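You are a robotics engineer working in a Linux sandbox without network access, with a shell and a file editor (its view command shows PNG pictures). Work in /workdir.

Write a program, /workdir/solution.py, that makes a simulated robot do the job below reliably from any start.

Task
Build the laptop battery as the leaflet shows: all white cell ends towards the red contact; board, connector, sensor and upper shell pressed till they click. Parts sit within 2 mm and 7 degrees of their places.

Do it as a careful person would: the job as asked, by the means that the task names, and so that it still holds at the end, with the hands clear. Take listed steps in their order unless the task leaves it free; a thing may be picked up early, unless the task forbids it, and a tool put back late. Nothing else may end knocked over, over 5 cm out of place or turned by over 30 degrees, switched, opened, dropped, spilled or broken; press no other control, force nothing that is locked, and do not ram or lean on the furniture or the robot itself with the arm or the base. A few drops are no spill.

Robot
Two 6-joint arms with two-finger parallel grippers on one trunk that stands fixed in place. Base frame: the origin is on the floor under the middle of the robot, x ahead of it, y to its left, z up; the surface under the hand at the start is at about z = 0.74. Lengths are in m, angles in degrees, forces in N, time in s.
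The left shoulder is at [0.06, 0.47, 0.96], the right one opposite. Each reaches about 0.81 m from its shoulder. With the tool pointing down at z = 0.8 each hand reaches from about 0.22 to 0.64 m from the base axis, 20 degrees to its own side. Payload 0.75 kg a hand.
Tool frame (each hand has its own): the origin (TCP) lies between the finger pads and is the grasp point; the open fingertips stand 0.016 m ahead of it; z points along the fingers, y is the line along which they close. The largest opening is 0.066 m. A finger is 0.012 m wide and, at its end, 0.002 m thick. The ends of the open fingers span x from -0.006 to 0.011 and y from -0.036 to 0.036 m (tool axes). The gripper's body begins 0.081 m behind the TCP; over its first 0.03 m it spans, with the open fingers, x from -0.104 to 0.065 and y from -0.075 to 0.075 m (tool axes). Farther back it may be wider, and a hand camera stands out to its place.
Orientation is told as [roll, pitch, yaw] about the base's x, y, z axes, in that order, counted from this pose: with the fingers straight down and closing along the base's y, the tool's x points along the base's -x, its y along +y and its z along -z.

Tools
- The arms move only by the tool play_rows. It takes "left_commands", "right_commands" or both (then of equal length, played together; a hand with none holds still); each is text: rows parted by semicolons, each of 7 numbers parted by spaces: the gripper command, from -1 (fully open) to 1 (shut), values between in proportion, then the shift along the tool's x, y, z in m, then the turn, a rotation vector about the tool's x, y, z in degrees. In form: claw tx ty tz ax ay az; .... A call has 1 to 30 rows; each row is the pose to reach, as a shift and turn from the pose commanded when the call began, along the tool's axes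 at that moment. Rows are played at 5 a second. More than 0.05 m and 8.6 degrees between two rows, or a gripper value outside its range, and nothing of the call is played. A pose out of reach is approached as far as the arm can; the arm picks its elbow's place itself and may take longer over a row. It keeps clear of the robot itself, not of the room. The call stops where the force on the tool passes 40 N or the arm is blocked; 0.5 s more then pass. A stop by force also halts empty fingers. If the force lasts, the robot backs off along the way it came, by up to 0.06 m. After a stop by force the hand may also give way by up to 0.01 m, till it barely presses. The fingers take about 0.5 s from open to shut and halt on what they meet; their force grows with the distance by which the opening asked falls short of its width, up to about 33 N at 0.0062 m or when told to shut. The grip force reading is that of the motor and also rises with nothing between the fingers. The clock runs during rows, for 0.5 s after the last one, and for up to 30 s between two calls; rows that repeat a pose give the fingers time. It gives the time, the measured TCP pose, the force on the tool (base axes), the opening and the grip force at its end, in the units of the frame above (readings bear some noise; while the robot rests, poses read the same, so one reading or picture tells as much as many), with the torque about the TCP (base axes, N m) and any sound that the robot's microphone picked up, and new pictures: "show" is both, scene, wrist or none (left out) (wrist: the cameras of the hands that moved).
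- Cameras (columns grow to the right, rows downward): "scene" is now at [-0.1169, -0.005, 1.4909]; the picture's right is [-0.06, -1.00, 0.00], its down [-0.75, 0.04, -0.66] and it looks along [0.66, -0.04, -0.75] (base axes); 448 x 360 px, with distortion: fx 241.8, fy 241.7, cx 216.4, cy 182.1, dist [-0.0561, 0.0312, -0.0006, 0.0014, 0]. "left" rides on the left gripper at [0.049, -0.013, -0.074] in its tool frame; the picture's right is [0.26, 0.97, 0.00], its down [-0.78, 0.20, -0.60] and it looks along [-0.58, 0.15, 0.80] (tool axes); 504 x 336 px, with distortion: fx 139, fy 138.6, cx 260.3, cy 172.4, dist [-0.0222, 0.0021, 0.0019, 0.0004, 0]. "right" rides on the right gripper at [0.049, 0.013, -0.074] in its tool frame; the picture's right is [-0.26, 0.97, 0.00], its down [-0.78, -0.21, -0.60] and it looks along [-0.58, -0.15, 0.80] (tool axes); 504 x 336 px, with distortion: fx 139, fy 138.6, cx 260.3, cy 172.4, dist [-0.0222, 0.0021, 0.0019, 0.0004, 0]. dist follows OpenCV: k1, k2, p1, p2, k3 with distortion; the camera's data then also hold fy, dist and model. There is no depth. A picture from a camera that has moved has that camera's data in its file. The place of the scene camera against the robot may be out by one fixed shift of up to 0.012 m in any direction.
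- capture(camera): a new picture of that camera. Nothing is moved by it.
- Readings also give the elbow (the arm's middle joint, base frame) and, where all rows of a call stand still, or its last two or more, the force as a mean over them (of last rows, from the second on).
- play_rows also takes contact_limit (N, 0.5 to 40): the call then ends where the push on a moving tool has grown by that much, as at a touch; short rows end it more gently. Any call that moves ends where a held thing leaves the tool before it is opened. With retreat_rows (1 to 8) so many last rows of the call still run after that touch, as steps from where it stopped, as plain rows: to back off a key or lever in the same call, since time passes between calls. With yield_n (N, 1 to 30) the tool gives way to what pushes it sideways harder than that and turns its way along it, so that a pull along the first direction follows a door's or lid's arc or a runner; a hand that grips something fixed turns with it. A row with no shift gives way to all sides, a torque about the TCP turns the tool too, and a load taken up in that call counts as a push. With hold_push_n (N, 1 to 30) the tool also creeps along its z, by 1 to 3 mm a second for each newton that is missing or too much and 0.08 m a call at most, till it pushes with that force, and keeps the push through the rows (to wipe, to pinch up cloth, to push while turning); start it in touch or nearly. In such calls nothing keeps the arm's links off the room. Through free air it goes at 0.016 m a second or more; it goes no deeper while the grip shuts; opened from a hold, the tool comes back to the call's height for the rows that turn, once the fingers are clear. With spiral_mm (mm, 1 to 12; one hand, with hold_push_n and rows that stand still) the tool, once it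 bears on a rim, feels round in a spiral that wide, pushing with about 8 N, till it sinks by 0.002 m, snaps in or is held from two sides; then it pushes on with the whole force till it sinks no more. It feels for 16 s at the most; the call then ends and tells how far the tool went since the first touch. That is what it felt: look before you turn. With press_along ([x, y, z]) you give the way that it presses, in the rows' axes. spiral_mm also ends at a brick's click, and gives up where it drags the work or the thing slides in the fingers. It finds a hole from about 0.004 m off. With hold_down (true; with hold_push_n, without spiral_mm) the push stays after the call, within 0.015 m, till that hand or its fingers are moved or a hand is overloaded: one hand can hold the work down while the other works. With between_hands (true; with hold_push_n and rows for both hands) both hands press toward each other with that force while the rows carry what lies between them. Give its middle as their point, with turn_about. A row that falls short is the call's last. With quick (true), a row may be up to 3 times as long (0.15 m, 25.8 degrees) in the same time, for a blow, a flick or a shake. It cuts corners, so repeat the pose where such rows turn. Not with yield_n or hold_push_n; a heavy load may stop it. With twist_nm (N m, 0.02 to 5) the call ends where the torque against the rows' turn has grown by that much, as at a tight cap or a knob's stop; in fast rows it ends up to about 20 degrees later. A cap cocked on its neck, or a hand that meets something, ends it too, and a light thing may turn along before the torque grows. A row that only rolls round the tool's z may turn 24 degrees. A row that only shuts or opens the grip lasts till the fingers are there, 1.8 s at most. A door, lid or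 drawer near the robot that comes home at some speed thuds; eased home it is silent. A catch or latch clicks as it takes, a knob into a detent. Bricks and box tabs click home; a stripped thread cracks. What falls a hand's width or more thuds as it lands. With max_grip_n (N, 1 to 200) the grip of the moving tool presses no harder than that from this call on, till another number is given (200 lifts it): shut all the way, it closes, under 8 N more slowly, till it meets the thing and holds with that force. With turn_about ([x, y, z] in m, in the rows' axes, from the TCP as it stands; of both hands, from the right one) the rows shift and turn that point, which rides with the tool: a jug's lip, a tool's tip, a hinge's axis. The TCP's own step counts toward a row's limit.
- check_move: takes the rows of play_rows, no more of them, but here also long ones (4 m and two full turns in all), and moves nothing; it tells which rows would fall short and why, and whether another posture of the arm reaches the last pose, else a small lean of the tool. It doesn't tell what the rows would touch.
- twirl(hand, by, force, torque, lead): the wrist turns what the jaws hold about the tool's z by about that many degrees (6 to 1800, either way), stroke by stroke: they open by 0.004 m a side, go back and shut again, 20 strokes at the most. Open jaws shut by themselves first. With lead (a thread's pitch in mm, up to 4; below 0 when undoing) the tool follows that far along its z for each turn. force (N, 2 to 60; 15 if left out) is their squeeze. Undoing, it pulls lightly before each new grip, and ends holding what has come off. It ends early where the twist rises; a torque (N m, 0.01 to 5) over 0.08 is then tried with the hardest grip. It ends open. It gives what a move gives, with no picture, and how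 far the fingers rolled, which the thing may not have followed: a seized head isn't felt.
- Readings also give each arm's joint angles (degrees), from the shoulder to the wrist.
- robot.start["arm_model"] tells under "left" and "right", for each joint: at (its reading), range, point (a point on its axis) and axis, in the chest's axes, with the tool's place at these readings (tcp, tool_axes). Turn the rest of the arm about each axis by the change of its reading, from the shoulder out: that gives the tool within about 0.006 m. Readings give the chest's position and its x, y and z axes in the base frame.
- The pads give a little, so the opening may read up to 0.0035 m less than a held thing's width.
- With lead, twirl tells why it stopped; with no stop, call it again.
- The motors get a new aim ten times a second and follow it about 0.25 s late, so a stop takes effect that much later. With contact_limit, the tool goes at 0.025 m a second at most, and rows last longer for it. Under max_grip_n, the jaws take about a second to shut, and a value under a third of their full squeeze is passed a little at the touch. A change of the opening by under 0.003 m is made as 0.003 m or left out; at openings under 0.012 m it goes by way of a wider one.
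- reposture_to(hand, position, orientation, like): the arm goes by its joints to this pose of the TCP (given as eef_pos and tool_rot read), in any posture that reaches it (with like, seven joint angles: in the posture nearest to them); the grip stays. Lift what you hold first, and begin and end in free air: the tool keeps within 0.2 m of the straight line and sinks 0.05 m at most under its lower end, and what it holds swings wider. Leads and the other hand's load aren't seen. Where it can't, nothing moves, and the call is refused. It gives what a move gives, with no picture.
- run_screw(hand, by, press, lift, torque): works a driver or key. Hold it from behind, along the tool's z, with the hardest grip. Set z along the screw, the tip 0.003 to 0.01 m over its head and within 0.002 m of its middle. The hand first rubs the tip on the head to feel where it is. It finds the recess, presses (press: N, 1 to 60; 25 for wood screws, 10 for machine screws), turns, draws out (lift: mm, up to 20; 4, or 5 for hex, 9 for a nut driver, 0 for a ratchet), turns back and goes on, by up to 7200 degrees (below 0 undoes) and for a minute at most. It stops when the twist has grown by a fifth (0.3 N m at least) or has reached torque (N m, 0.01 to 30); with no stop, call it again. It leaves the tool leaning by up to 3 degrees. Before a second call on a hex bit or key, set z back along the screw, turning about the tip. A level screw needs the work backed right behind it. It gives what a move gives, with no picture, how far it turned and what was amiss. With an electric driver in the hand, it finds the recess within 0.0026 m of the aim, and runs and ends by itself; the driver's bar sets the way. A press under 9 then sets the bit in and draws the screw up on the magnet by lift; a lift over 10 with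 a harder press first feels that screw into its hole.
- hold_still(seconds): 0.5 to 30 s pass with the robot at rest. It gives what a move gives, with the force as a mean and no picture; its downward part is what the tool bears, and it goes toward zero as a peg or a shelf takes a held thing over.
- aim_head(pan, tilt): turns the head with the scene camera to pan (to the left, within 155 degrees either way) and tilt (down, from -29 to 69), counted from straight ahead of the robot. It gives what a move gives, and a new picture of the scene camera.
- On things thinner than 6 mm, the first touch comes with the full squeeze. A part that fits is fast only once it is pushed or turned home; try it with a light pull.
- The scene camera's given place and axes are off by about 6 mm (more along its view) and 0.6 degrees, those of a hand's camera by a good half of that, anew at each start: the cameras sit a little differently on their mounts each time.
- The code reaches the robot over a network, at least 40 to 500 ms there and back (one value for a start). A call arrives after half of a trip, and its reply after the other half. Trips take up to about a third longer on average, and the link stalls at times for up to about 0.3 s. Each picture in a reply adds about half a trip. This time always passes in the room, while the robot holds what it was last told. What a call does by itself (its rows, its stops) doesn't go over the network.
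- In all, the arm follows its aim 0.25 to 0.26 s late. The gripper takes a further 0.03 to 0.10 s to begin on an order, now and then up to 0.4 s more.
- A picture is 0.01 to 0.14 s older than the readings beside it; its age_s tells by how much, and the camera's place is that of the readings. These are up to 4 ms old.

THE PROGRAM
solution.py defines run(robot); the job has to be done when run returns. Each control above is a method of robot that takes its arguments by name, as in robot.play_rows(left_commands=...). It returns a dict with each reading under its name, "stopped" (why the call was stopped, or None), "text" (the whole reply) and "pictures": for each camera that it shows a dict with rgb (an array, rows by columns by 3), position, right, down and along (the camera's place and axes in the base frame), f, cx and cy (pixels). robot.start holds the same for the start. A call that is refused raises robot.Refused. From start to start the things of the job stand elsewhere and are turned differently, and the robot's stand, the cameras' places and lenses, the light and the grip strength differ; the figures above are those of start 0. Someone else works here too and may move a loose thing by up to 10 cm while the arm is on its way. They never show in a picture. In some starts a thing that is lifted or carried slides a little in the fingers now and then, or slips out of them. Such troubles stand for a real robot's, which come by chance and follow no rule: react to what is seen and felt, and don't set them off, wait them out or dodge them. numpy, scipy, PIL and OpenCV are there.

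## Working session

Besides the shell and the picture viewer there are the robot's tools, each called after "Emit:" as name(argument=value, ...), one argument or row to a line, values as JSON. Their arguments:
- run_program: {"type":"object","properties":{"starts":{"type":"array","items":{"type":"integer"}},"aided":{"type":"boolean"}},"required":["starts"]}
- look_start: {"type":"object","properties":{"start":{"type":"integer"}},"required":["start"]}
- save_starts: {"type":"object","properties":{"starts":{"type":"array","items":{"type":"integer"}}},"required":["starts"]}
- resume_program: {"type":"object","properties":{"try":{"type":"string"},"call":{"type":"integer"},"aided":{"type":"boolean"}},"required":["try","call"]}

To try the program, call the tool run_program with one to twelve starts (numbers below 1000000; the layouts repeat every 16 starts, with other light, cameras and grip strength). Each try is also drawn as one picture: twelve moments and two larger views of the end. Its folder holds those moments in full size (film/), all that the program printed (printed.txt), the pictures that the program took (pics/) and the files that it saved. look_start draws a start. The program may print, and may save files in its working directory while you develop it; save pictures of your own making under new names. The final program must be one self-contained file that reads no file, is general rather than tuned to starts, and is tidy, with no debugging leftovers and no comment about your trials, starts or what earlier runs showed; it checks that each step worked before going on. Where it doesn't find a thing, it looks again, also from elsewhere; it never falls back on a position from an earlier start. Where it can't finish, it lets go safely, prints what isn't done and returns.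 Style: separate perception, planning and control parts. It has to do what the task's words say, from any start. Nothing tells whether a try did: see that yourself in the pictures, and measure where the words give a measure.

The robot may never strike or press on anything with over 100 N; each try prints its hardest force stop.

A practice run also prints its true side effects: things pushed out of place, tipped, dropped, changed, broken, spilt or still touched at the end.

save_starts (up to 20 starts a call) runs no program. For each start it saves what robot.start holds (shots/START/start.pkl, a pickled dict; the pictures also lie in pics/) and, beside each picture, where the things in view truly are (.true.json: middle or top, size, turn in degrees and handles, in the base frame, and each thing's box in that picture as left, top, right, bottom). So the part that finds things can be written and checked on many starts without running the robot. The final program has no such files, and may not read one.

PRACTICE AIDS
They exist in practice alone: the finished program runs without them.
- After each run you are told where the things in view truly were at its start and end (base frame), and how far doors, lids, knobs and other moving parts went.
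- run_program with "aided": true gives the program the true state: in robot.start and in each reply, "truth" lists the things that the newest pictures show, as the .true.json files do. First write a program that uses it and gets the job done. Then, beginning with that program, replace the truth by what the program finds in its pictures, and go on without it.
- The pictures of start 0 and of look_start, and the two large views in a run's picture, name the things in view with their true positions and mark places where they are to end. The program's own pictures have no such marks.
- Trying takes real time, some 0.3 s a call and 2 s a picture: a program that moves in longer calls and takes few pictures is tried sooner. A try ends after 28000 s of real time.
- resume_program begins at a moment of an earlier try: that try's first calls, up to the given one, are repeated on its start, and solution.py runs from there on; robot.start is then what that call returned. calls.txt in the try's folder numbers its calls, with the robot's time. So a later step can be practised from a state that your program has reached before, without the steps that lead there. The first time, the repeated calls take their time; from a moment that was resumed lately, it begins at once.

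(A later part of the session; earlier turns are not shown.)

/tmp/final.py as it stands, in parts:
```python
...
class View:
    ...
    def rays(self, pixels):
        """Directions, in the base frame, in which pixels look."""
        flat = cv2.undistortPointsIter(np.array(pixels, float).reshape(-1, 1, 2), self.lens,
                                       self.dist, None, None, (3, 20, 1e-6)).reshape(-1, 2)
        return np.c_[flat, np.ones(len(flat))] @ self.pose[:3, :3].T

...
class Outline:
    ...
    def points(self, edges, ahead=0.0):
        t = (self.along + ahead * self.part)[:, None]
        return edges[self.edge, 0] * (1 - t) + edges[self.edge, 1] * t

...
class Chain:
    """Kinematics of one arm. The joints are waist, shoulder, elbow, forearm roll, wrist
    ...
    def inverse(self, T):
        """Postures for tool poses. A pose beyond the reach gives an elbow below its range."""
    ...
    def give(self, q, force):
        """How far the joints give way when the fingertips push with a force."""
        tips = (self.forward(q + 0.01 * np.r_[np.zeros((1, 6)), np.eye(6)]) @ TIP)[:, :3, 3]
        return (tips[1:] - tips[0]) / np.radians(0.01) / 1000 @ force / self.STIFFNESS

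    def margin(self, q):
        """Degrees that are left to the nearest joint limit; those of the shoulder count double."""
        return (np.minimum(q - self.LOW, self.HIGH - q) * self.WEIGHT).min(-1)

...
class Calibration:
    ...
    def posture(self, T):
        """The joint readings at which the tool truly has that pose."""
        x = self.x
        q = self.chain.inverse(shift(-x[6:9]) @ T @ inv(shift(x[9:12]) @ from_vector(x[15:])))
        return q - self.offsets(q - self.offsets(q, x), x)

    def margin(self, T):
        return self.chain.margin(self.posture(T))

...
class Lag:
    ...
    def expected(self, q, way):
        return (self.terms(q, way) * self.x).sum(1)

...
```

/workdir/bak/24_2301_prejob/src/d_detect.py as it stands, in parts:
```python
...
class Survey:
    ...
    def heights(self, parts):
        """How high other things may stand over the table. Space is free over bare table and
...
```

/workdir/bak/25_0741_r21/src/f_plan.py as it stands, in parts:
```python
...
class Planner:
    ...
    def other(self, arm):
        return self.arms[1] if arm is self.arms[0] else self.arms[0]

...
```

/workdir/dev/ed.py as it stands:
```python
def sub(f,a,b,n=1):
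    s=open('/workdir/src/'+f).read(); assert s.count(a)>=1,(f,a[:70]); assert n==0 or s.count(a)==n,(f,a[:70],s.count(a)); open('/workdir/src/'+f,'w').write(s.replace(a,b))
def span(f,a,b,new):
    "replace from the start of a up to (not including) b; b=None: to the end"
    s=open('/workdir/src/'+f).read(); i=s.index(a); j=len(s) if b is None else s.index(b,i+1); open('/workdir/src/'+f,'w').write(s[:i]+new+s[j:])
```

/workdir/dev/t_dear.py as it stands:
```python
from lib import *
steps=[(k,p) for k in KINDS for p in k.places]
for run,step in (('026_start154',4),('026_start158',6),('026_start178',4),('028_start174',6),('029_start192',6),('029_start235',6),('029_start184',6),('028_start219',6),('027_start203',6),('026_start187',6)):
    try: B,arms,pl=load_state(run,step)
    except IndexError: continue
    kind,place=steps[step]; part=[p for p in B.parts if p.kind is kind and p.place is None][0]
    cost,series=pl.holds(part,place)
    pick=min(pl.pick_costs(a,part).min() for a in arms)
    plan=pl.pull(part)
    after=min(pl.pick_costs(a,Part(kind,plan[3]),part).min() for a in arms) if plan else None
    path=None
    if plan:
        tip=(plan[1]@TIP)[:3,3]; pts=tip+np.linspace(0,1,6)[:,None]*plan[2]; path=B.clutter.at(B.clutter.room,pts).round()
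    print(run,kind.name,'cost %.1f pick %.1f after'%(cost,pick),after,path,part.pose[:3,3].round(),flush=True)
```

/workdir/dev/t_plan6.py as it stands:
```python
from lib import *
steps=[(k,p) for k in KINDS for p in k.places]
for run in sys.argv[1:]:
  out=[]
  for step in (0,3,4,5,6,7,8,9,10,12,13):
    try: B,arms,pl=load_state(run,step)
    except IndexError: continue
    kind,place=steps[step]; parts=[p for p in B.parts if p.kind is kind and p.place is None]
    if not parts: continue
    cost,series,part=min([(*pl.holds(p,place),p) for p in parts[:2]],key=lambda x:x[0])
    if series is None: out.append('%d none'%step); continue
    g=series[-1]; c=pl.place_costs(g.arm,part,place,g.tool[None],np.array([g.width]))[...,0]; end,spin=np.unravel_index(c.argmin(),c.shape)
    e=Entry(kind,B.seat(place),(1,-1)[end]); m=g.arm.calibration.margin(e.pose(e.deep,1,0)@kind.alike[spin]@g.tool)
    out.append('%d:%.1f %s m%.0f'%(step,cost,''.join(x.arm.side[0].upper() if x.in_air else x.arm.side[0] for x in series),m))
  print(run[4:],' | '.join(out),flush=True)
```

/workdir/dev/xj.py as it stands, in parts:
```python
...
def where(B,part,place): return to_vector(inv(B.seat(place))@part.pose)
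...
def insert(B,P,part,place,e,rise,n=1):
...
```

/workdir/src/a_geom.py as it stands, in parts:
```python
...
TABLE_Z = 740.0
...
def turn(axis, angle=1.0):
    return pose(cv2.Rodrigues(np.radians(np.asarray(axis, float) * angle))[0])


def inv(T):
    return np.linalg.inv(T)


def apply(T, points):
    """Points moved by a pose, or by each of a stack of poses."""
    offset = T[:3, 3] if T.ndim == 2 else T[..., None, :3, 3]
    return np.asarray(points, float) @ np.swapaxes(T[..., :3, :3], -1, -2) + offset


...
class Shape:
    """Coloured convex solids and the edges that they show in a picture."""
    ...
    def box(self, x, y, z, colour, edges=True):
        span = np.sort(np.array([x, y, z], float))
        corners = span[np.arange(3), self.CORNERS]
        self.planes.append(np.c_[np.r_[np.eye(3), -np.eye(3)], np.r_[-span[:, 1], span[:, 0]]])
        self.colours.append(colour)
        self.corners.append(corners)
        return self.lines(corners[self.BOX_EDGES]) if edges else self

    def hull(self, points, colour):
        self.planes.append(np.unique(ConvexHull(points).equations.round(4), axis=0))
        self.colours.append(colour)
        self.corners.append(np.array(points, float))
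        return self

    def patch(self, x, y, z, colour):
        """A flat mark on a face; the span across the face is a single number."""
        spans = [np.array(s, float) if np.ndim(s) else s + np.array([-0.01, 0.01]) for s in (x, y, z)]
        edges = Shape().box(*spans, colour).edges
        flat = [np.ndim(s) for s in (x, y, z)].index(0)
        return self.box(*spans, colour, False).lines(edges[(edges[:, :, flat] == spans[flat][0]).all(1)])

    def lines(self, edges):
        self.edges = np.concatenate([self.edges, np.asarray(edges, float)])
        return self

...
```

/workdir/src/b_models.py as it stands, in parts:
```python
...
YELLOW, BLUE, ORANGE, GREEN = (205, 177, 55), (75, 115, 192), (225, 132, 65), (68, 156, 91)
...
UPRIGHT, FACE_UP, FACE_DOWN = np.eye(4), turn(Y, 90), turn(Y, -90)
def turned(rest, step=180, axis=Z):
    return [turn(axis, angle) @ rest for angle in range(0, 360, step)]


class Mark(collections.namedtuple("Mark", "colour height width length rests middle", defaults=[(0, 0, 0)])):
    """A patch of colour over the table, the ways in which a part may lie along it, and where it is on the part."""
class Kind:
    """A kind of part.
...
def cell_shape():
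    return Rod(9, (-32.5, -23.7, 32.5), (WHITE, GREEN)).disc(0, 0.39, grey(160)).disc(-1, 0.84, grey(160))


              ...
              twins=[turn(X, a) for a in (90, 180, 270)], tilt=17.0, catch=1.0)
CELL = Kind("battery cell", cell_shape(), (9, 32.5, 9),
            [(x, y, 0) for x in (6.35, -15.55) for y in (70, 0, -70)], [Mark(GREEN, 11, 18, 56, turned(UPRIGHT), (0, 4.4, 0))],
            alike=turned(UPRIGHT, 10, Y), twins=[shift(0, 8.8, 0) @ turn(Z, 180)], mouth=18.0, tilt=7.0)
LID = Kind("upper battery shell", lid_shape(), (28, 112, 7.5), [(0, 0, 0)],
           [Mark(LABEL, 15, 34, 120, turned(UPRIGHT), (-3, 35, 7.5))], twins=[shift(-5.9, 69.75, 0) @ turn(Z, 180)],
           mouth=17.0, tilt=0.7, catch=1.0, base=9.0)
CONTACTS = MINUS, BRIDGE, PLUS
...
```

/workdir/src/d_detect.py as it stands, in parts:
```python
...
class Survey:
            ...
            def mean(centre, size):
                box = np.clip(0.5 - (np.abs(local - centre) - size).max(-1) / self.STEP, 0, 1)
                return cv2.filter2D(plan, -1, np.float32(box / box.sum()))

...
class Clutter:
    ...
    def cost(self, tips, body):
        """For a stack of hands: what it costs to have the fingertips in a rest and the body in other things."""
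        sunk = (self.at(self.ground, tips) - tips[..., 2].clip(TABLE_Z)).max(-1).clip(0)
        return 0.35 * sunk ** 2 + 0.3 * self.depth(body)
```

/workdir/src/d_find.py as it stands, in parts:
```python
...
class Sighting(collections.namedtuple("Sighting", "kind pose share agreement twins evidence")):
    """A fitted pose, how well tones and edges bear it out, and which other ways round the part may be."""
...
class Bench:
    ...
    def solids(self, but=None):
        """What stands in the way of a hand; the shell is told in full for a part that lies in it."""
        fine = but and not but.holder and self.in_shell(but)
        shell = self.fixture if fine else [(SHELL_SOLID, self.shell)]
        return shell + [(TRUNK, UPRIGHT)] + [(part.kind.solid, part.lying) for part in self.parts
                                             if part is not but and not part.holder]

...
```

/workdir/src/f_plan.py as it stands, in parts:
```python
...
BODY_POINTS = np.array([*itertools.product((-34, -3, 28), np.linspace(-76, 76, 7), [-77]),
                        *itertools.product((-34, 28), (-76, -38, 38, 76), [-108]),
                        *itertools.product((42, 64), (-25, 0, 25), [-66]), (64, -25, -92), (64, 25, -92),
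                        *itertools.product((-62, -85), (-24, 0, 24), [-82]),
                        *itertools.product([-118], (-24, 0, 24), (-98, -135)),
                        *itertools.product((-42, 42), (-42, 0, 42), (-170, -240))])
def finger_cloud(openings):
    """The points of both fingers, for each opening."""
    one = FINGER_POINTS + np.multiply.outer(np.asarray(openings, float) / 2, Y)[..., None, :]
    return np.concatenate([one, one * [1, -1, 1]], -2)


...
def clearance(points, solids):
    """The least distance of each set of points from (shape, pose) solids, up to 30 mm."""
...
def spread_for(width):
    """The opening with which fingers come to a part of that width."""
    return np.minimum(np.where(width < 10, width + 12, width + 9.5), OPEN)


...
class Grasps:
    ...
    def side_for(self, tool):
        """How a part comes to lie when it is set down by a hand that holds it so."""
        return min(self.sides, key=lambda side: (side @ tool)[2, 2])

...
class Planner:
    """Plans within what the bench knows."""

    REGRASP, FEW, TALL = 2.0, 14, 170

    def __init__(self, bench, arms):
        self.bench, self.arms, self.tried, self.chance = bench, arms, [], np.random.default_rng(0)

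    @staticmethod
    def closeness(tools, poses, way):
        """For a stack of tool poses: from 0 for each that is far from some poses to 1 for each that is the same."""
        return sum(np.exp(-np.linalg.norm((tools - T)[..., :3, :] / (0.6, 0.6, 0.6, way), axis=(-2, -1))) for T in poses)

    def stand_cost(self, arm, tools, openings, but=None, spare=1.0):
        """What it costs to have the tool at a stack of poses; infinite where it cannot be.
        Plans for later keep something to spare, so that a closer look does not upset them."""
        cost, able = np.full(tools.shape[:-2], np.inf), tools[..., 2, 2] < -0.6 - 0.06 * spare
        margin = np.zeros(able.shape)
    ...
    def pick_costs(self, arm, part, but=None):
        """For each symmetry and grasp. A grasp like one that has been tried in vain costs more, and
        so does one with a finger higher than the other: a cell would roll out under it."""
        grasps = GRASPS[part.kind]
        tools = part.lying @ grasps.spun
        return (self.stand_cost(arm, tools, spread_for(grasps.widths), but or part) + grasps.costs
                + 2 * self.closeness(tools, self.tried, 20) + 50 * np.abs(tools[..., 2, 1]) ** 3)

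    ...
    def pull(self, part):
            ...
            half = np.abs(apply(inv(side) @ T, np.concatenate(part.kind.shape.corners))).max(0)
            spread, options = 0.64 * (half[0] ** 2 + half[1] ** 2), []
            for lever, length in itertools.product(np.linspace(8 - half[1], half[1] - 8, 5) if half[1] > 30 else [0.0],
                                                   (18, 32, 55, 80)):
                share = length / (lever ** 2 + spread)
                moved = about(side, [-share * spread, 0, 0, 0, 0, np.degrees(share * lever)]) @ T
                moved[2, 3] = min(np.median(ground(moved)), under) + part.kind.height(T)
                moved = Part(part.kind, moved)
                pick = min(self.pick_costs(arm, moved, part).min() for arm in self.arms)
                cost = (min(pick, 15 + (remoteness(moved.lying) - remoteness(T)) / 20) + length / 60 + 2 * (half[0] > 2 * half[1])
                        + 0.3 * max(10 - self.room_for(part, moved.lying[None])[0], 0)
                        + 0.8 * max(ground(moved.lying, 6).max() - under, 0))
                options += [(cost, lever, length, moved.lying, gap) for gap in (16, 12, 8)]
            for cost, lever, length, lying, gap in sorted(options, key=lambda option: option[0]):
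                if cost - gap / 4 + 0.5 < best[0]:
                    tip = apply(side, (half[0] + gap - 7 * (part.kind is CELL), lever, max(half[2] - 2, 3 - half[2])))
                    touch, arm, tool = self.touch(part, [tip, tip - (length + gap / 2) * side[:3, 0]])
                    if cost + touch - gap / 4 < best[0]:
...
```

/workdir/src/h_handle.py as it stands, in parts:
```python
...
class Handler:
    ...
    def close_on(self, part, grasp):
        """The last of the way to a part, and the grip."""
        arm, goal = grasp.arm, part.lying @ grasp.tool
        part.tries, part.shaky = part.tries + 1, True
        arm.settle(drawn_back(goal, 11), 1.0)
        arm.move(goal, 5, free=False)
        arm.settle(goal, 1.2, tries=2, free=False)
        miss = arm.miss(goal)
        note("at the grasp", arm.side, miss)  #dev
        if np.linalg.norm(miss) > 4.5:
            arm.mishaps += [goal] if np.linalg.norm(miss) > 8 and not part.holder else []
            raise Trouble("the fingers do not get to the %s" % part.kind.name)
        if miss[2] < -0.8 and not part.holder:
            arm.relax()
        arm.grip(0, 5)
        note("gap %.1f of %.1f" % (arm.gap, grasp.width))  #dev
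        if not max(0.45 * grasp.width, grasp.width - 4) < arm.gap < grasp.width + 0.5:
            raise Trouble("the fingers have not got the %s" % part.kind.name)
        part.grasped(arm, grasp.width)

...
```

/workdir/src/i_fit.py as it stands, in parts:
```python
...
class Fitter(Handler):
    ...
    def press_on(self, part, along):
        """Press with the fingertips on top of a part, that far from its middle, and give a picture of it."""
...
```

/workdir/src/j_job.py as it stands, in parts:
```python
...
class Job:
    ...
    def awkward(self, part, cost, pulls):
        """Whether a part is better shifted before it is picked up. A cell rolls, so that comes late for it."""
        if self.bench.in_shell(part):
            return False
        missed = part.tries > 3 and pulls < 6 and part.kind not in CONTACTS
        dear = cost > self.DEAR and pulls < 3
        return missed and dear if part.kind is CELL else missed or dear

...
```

```bash
cd /workdir; python3 - <<'E'
import sys; sys.path.insert(0,'dev')
from ed import *
sub('h_handle.py','''        if not max(0.45 * grasp.width, grasp.width - 4) < arm.gap < grasp.width + 0.5:''',
'''        if not max(0.45 * grasp.width, grasp.width - 4) < arm.gap < grasp.width + (2.5 if part.kind is LID else 0.5):''')
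sub('f_plan.py','''                pick = min(self.pick_costs(arm, moved, part).min() for arm in self.arms)
''','''                pick = self.least_pick_cost(moved, part)
''')
sub('f_plan.py','''    @staticmethod
    def stretch_cost(''','''    def least_pick_cost(self, part, but=None):
        return min(self.pick_costs(arm, part, but).min() for arm in self.arms)

    @staticmethod
    def stretch_cost(''')
sub('j_job.py','''        dear = cost > self.DEAR and pulls < 3
''','''        dear = cost > self.DEAR and pulls < 3 and self.planner.least_pick_cost(part) > 1
''')
E
dev/build && dev/py dev/t_dear.py | head -3; dev/final /tmp/x.py; awk 'length>120{print FILENAME": "FNR": "length": "$0}' src/*.py | grep -v "#dev"; cat dev/final
```

```text
026_start154 control board cost 8.3 pick 5.0 after 1.203684438489038 [11. 23. 29. 34. 46. 52.] [352. -95. 743.]
026_start158 heat sensor cost 15.0 pick 4.3 after 1.4717022546484624 [53. 63. 75. 69. 57. 40.] [ 625. -100.  743.]
026_start178 control board cost 6.8 pick 1.3 after 0.4230190299430206 [14. 17. 11.  0.  0. 11.] [ 521. -424.  743.]
lines 2800 longest 131 over 120: 27
src/a_geom.py: 173: 121:         return self.hull(np.r_[ring - 0.01 * Y, ring + 0.01 * Y], colour).lines(np.stack([ring, np.roll(ring, 1, 0)], 1))
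src/b_models.py: 110: 126:         self.cloud = self.half * np.array(list(itertools.product((-1, 1), np.linspace(-1, 1, 3 + int(half[1] / 8)), (-1, 1))))
src/b_models.py: 149: 124:     return Shape().box((-3.3, 3.3), (-8.3, 8.3), (-9.3, 9.3), ORANGE).patch(-3.3, (-5.2, 5.2), (-2.7, 5.9), (190, 185, 180))
src/b_models.py: 170: 125:               [Mark(ORANGE, 7, 18, 18, turned(FACE_UP, 90)), Mark(ORANGE, 7, 18, 18, turned(FACE_DOWN, 90)[:2] + [UPRIGHT])],
src/b_models.py: 173: 127:             [(x, y, 0) for x in (6.35, -15.55) for y in (70, 0, -70)], [Mark(GREEN, 11, 18, 56, turned(UPRIGHT), (0, 4.4, 0))],
src/d_detect.py: 123: 124:         looks = cv2.resize(cv2.GaussianBlur(looks, (0, 0), 3), None, fx=1 / step, fy=1 / step, interpolation=cv2.INTER_AREA)
src/d_detect.py: 215: 123:             in_shell = any(shape.clearance(apply(inv(T), np.r_[spot[:2, 3], TABLE_Z])) < 0.1 for shape, T in self.backdrop)
src/d_find.py: 59: 125:         return [about(foot @ shift(k * half[0] * across), np.r_[0, 0, 0, 90 * k * np.cross(Z, across)]) @ T for k in (-1, 1)]
src/d_find.py: 173: 124:         return (0.4 * on_rest * (laid_out and kind in CONTACTS) - 0.6 * self.over_shell(points) * (kind not in self.handled)
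src/d_find.py: 177: 123:         """Scores and poses for the missing parts of a kind, the best first. What has been mistaken for one counts less."""
src/d_find.py: 200: 123:                 taken = [one for one in self.parts if one.kind is kind or one.confirmed and {kind, one.kind} < {*CONTACTS}]
src/d_find.py: 285: 124:         found = Sighting(part.kind, T, share, fit.agreement, inv(part.twins[order[0]]) @ part.twins[order], evidence[order])
src/f_plan.py: 106: 121:         self.sides = kind.alike if kind is CELL else [UPRIGHT, FACE_UP, FACE_DOWN, *(turn(X, a) for a in (90, 180, 270))]
src/f_plan.py: 182: 121:         return sum(np.exp(-np.linalg.norm((tools - T)[..., :3, :] / (0.6, 0.6, 0.6, way), axis=(-2, -1))) for T in poses)
src/f_plan.py: 194: 125:             tips, body = apply(chosen, finger_cloud(np.broadcast_to(openings, able.shape)[able])), apply(chosen, BODY_POINTS)
src/f_plan.py: 198: 128:             cost[able] = np.where((tips[..., 2].min(1) > TABLE_Z - 5 + 2 * spare) & (beside > spare - 0.8) & (over > 6 * spare),
src/f_plan.py: 235: 131:             costs[-1][able] = (0.6 * home[able] + 3 * self.closeness(leading, self.tried, 20) + self.stretch_cost(arm, leading, 15)
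src/f_plan.py: 236: 125:                                + 0.4 * self.stand_cost(arm, leading, np.broadcast_to(widths, able.shape)[able], part, spare))
src/f_plan.py: 293: 121:         above = np.where((part.kind is CELL) | ((grasps.side_for(grasp.tool) @ grasps.tools)[:, 2, 2] < -0.7), 0, np.inf)
src/f_plan.py: 331: 122:             cost += np.where(able, 10 / margin.clip(1) + (1 + tools[:, 2, 2]) ** 2 + np.abs(tools[:, 0, 2] - 0.2), np.inf)
src/f_plan.py: 357: 124:         cost = 12 / room + sum(self.stand_cost(arm, poses @ tool, spread_for(width), part) for arm, tool, width, _ in holds)
src/f_plan.py: 392: 130:                 cost = (min(pick, 15 + (remoteness(moved.lying) - remoteness(T)) / 20) + length / 60 + 2 * (half[0] > 2 * half[1])
src/f_plan.py: 450: 121:             facing = -side * (rays.mean(1) * (T[:3, 2] @ tools[:, :3, :3])).sum(1) / np.linalg.norm(rays.mean(1), axis=1)
src/f_plan.py: 473: 124:             solid = np.minimum(clearance(points, self.bench.solids() + arm.other.solids()), points[..., 2].min(1) - TABLE_Z)
src/f_plan.py: 493: 125:         return arm.calibration.posture(tools[arm.calibration.margin(tools).clip(max=4).argmax()]).clip(Chain.LOW, Chain.HIGH)
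src/g_arm.py: 128: 122:         start = self.q if self.command is None else self.chain.inverse(self.command) - self.lag.expected(self.q, self.way)
src/i_fit.py: 212: 125:         view = self.press_on(part, min(0.5 * part.kind.half[1], 25 * part.presses) * np.clip(heights[1] - heights[0], -1, 1))
#!/usr/bin/env python3
import glob,re,ast,sys
parts=[open(f).read().strip('\n') for f in sorted(glob.glob('/workdir/src/[a-z]_*.py'))]
text=open('/workdir/dev/header.txt').read()+'\n\n\n'.join(parts)+'\n'
text=''.join(l for l in text.splitlines(True) if not l.rstrip().endswith('#dev'))
tree=ast.parse(text)
for w in('note(','trace_','#dev','pickle','open('):
    for n,l in enumerate(text.splitlines(),1):
        if re.search(r'(?<![\w.])'+re.escape(w),l): print('LEFT',n,l)
print('lines',text.count('\n'),'longest',max(map(len,text.splitlines())),'over 120:',sum(len(l)>120 for l in text.splitlines()))
open(sys.argv[1] if len(sys.argv)>1 else '/workdir/solution.py','w').write(text)Traceback (most recent call last):
  File "/workdir/dev/t_dear.py", line 14, in <module>
    print(run,kind.name,'cost %.1f pick %.1f after'%(cost,pick),after,path,part.pose[:3,3].round(),flush=True)
    ~~~~~^^^^^^^^^^^^^^^^^^^^^^^^^^^^^^^^^^^^^^^^^^^^^^^^^^^^^^^^^^^^^^^^^^^^^^^^^^^^^^^^^^^^^^^^^^^^^^^^^^^^^
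BrokenPipeError: [Errno 32] Broken pipe
Exception ignored on flushing sys.stdout:
BrokenPipeError: [Errno 32] Broken pipe
```

```bash
cd /workdir; cp /tmp/x.py /tmp/x0.py; python3 - <<'E'
import sys; sys.path.insert(0,'dev')
from ed import *
sub('a_geom.py','''        return self.hull(np.r_[ring - 0.01 * Y, ring + 0.01 * Y], colour).lines(np.stack([ring, np.roll(ring, 1, 0)], 1))
''','''        rim = np.stack([ring, np.roll(ring, 1, 0)], 1)
        return self.hull(np.r_[ring - 0.01 * Y, ring + 0.01 * Y], colour).lines(rim)
''')
sub('b_models.py','''        self.cloud = self.half * np.array(list(itertools.product((-1, 1), np.linspace(-1, 1, 3 + int(half[1] / 8)), (-1, 1))))
''','''        along = np.linspace(-1, 1, 3 + int(half[1] / 8))
        self.cloud = self.half * np.array(list(itertools.product((-1, 1), along, (-1, 1))))
''')
sub('b_models.py','''    return Shape().box((-3.3, 3.3), (-8.3, 8.3), (-9.3, 9.3), ORANGE).patch(-3.3, (-5.2, 5.2), (-2.7, 5.9), (190, 185, 180))
''','''    shape = Shape().box((-3.3, 3.3), (-8.3, 8.3), (-9.3, 9.3), ORANGE)
    return shape.patch(-3.3, (-5.2, 5.2), (-2.7, 5.9), (190, 185, 180))
''')
sub('b_models.py','''turned(FACE_UP, 90)), Mark(ORANGE''','''turned(FACE_UP, 90)),
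               Mark(ORANGE''')
sub('b_models.py','''CELL = Kind("battery cell", cell_shape(), (9, 32.5, 9),
            [(x, y, 0) for x in (6.35, -15.55) for y in (70, 0, -70)], [Mark(''','''CELL = Kind("battery cell", cell_shape(), (9, 32.5, 9), [(x, y, 0) for x in (6.35, -15.55) for y in (70, 0, -70)],
            [Mark(''')
sub('d_detect.py','''        looks = cv2.resize(cv2.GaussianBlur(looks, (0, 0), 3), None, fx=1 / step, fy=1 / step, interpolation=cv2.INTER_AREA)
''','''        looks = cv2.GaussianBlur(looks, (0, 0), 3)
        looks = cv2.resize(looks, None, fx=1 / step, fy=1 / step, interpolation=cv2.INTER_AREA)
''')
sub('d_detect.py','''np.r_[spot[:2, 3], TABLE_Z])) < 0.1 for shape, T in self.backdrop)''','''np.r_[spot[:2, 3], TABLE_Z])) < 0.1
                           for shape, T in self.backdrop)''')
sub('d_find.py','''np.r_[0, 0, 0, 90 * k * np.cross(Z, across)]) @ T for k in (-1, 1)]''','''np.r_[0, 0, 0, 90 * k * np.cross(Z, across)]) @ T
                for k in (-1, 1)]''')
sub('d_find.py','''(laid_out and kind in CONTACTS) - 0.6 * self''','''(laid_out and kind in CONTACTS)
                - 0.6 * self''')
sub('d_find.py','''the best first. What has been mistaken for one counts less."""''','''the best first.
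        What has been mistaken for one counts less."""''')
sub('d_find.py','''                taken = [one for one in self.parts if one.kind is kind or''','''                taken = [one for one in self.parts
                         if one.kind is kind or''')
sub('d_find.py','''        found = Sighting(part.kind, T, share, fit.agreement, inv(part.twins[order[0]]) @ part.twins[order], evidence[order])
''','''        twins = inv(part.twins[order[0]]) @ part.twins[order]
        found = Sighting(part.kind, T, share, fit.agreement, twins, evidence[order])
''')
sub('f_plan.py','''        self.sides = kind.alike if kind is CELL else [UPRIGHT, FACE_UP, FACE_DOWN, *(turn(X, a) for a in (90, 180, 270))]
''','''        edges = [turn(X, angle) for angle in (90, 180, 270)]
        self.sides = kind.alike if kind is CELL else [UPRIGHT, FACE_UP, FACE_DOWN, *edges]
''')
sub('f_plan.py','''axis=(-2, -1))) for T in poses)''','''axis=(-2, -1)))
                   for T in poses)''')
sub('f_plan.py','''            tips, body = apply(chosen, finger_cloud(np.broadcast_to(openings, able.shape)[able])), apply(chosen, BODY_POINTS)
            beside = clearance(tips, solids)
''','''            tips = apply(chosen, finger_cloud(np.broadcast_to(openings, able.shape)[able]))
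            body, beside = apply(chosen, BODY_POINTS), clearance(tips, solids)
''')
sub('f_plan.py','''            cost[able] = np.where((tips[..., 2].min(1) > TABLE_Z - 5 + 2 * spare) & (beside > spare - 0.8) & (over > 6 * spare),
                                  2 / (1''','''            clear = (tips[..., 2].min(1) > TABLE_Z - 5 + 2 * spare) & (beside > spare - 0.8) & (over > 6 * spare)
            cost[able] = np.where(clear, 2 / (1''')
sub('f_plan.py','''            costs[-1][able] = (0.6 * home[able] + 3 * self.closeness(leading, self.tried, 20) + self.stretch_cost(arm, leading, 15)
                               + 0.4 * self.stand_cost(arm, leading, np.broadcast_to(widths, able.shape)[able], part, spare))
''','''            standing = self.stand_cost(arm, leading, np.broadcast_to(widths, able.shape)[able], part, spare)
            costs[-1][able] = (0.6 * home[able] + 3 * self.closeness(leading, self.tried, 20)
                               + self.stretch_cost(arm, leading, 15) + 0.4 * standing)
''')
sub('f_plan.py','''        above = np.where((part.kind is CELL) | ((grasps.side_for(grasp.tool) @ grasps.tools)[:, 2, 2] < -0.7), 0, np.inf)
''','''        downward = (grasps.side_for(grasp.tool) @ grasps.tools)[:, 2, 2] < -0.7
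        above = np.where((part.kind is CELL) | downward, 0, np.inf)
''')
sub('f_plan.py','''            cost += np.where(able, 10 / margin.clip(1) + (1 + tools[:, 2, 2]) ** 2 + np.abs(tools[:, 0, 2] - 0.2), np.inf)
''','''            strain = 10 / margin.clip(1) + (1 + tools[:, 2, 2]) ** 2 + np.abs(tools[:, 0, 2] - 0.2)
            cost += np.where(able, strain, np.inf)
''')
sub('f_plan.py','''spread_for(width), part) for arm, tool, width, _ in holds)''','''spread_for(width), part)
                               for arm, tool, width, _ in holds)''')
sub('f_plan.py','''/ 20) + length / 60 + 2 * (half[0] > 2 * half[1])''','''/ 20)
                        + length / 60 + 2 * (half[0] > 2 * half[1])''')
sub('f_plan.py','''            facing = -side * (rays.mean(1) * (T[:3, 2] @ tools[:, :3, :3])).sum(1) / np.linalg.norm(rays.mean(1), axis=1)
''','''            middle = rays.mean(1)
            facing = -side * (middle * (T[:3, 2] @ tools[:, :3, :3])).sum(1) / np.linalg.norm(middle, axis=1)
''')
sub('f_plan.py','''arm.other.solids()), points[..., 2].min(1) - TABLE_Z)''','''arm.other.solids()),
                               points[..., 2].min(1) - TABLE_Z)''')
sub('f_plan.py','''        return arm.calibration.posture(tools[arm.calibration.margin(tools).clip(max=4).argmax()]).clip(Chain.LOW, Chain.HIGH)
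''','''        best = tools[arm.calibration.margin(tools).clip(max=4).argmax()]
        return arm.calibration.posture(best).clip(Chain.LOW, Chain.HIGH)
''')
sub('g_arm.py','''        start = self.q if self.command is None else self.chain.inverse(self.command) - self.lag.expected(self.q, self.way)
        end = q + self.chain.give(q, force)
''','''        start, end = self.q, q + self.chain.give(q, force)
        if self.command is not None:
            start = self.chain.inverse(self.command) - self.lag.expected(self.q, self.way)
''')
sub('i_fit.py','''        view = self.press_on(part, min(0.5 * part.kind.half[1], 25 * part.presses) * np.clip(heights[1] - heights[0], -1, 1))
''','''        reach = min(0.5 * part.kind.half[1], 25 * part.presses)
        view = self.press_on(part, reach * np.clip(heights[1] - heights[0], -1, 1))
''')
E
dev/build; dev/final /tmp/x.py; diff /tmp/x0.py /tmp/x.py | grep '^>' | wc -l; sed -n '/def disc/,/^$/p' src/a_geom.py; sed -n '100,116p' src/b_models.py; sed -n '/def side_sights/,/^$/p' src/f_plan.py; dev/py dev/t_plan6.py 029_start235 029_start192
```

```text
lines 2823 longest 120 over 120: 0
54
    def disc(self, end, share, colour):
        """A round mark on an end face, as a share of its width."""
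        ring = self.rings[end] * (share, 1, share)
        rim = np.stack([ring, np.roll(ring, 1, 0)], 1)
        return self.hull(np.r_[ring - 0.01 * Y, ring + 0.01 * Y], colour).lines(rim)

    mouth, tilt: how high over its seat it meets its neighbours, and how steeply it is led in.
    catch: how high over its seat it is held up till it is pressed and clicks; 0 if it has no catch.
    plain: how plainly it shows against the lower shell, and so how far a picture of it there is trusted."""

    def __init__(self, name, shape, half, places, marks, alike=(UPRIGHT,), twins=(),
                 mouth=7.65, tilt=10.0, catch=0.0, base=FLOOR, plain=0.8):
        self.name, self.shape, self.half = name, shape, np.array(half, float)
        self.places = [shift(x, y, base + half[2]) @ turn(Z, angle) for x, y, angle in places]
        self.marks, self.alike, self.twins = marks, np.array(alike), np.array([UPRIGHT, *twins])
        self.mouth, self.tilt, self.catch, self.plain = mouth, tilt, catch, plain
        along = np.linspace(-1, 1, 3 + int(half[1] / 8))
        self.cloud = self.half * np.array(list(itertools.product((-1, 1), along, (-1, 1))))
        self.solid = Shape().hull(np.concatenate(shape.corners).clip(-self.half, self.half), GREY)

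    def height(self, T):
        """How high its middle is over the ground when it is turned so."""
        return self.half[2] if self is CELL else np.abs(T[2, :3]) @ self.half
    def side_sights(self, arm, part):
        """Poses from which a hand sees one of a part's long edges squarely and at full length."""
        T, half = part.lying, part.kind.half
        tools, worth = self.tools_round(T[:3, 3], (-80, -80, 15), (80, 80, 60), 45, 6000), []
        for side in 1, -1:
            ends = apply(inv(tools) @ T, half * [(0, -1, side), (0, 1, side)])
            rays, seen = ends - arm.mount[:3, 3], apply(inv(arm.mount), ends)
            pixels = seen[..., :2] / seen[..., 2:].clip(1)
            free = np.isinf(cast(fingers(UPRIGHT, OPEN), arm.mount[:3, 3], rays.reshape(-1, 3))[0]).reshape(-1, 2)
            middle = rays.mean(1)
            facing = -side * (middle * (T[:3, 2] @ tools[:, :3, :3])).sum(1) / np.linalg.norm(middle, axis=1)
            shown = (facing > 0.5) & (free & (np.abs(pixels) < (1.5, 1.05)).all(-1)).all(1)
            worth.append(shown * facing * np.linalg.norm(pixels[:, 0] - pixels[:, 1], axis=1))
        worth = np.max(worth, 0) * (clearance(apply(tools, hand_cloud(OPEN)), self.bench.solids()) > 10)
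        return self.best_sights(arm, tools, 1 / (worth + 1e-6), 30)

start235 0:4.1 rl m40 | 3:1.6 r m27 | 4:7.5 rL m22 | 5:9.6 lRL m18 | 6:13.0 rlR m21 | 7:0.9 l m38 | 8:1.1 l m36 | 9:1.8 r m23 | 10:0.9 l m44 | 13:5.1 l m41
start192 0:4.2 rl m42 | 3:0.9 r m39 | 4:5.7 rL m22 | 5:6.0 lR m42 | 6:10.8 rlR m21 | 7:1.0 l m32 | 8:1.4 l m19 | 9:3.9 lR m27 | 10:0.9 l m38 | 12:17.2 l m21 | 13:5.4 r m39
```

```bash
cd /workdir; dev/save r30; dev/final; cp solution.py dev/final_r30.py; head -40 solution.py; python3 -c "import solution; print('ok')"
```

```text
lines 2823 longest 120 over 120: 0
"""Builds the laptop battery: contacts, board, connector, sensor, six cells, upper shell.

Perception  finds the lower shell and the parts in the pictures, and fits their shapes to the edges.
Kinematics  learns, from pictures of the lower shell, where each hand truly is.
Planning    chooses grasps, hand-overs and ways through the air.
Control     moves the soft arms, handles the parts and leads them into their slots.
The job     takes the steps in their order, checks each one, and recovers from trouble.
"""

import collections
import contextlib
import copy
import functools
import itertools
import re

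import cv2
import numpy as np
from scipy import sparse
from scipy.sparse.linalg import splu
from scipy.spatial import ConvexHull
from scipy.spatial.transform import Rotation

# ======================================================================================
# Geometry. Lengths are in mm, angles in degrees, poses are 4 x 4 matrices.
# ======================================================================================

X, Y, Z = np.eye(3)
TABLE_Z = 740.0


def unit(v):
    return np.asarray(v, float) / np.linalg.norm(v)


def pose(R=np.eye(3), t=(0, 0, 0)):
    T = np.eye(4)
    T[:3, :3], T[:3, 3] = R, t
    return T

ok
```

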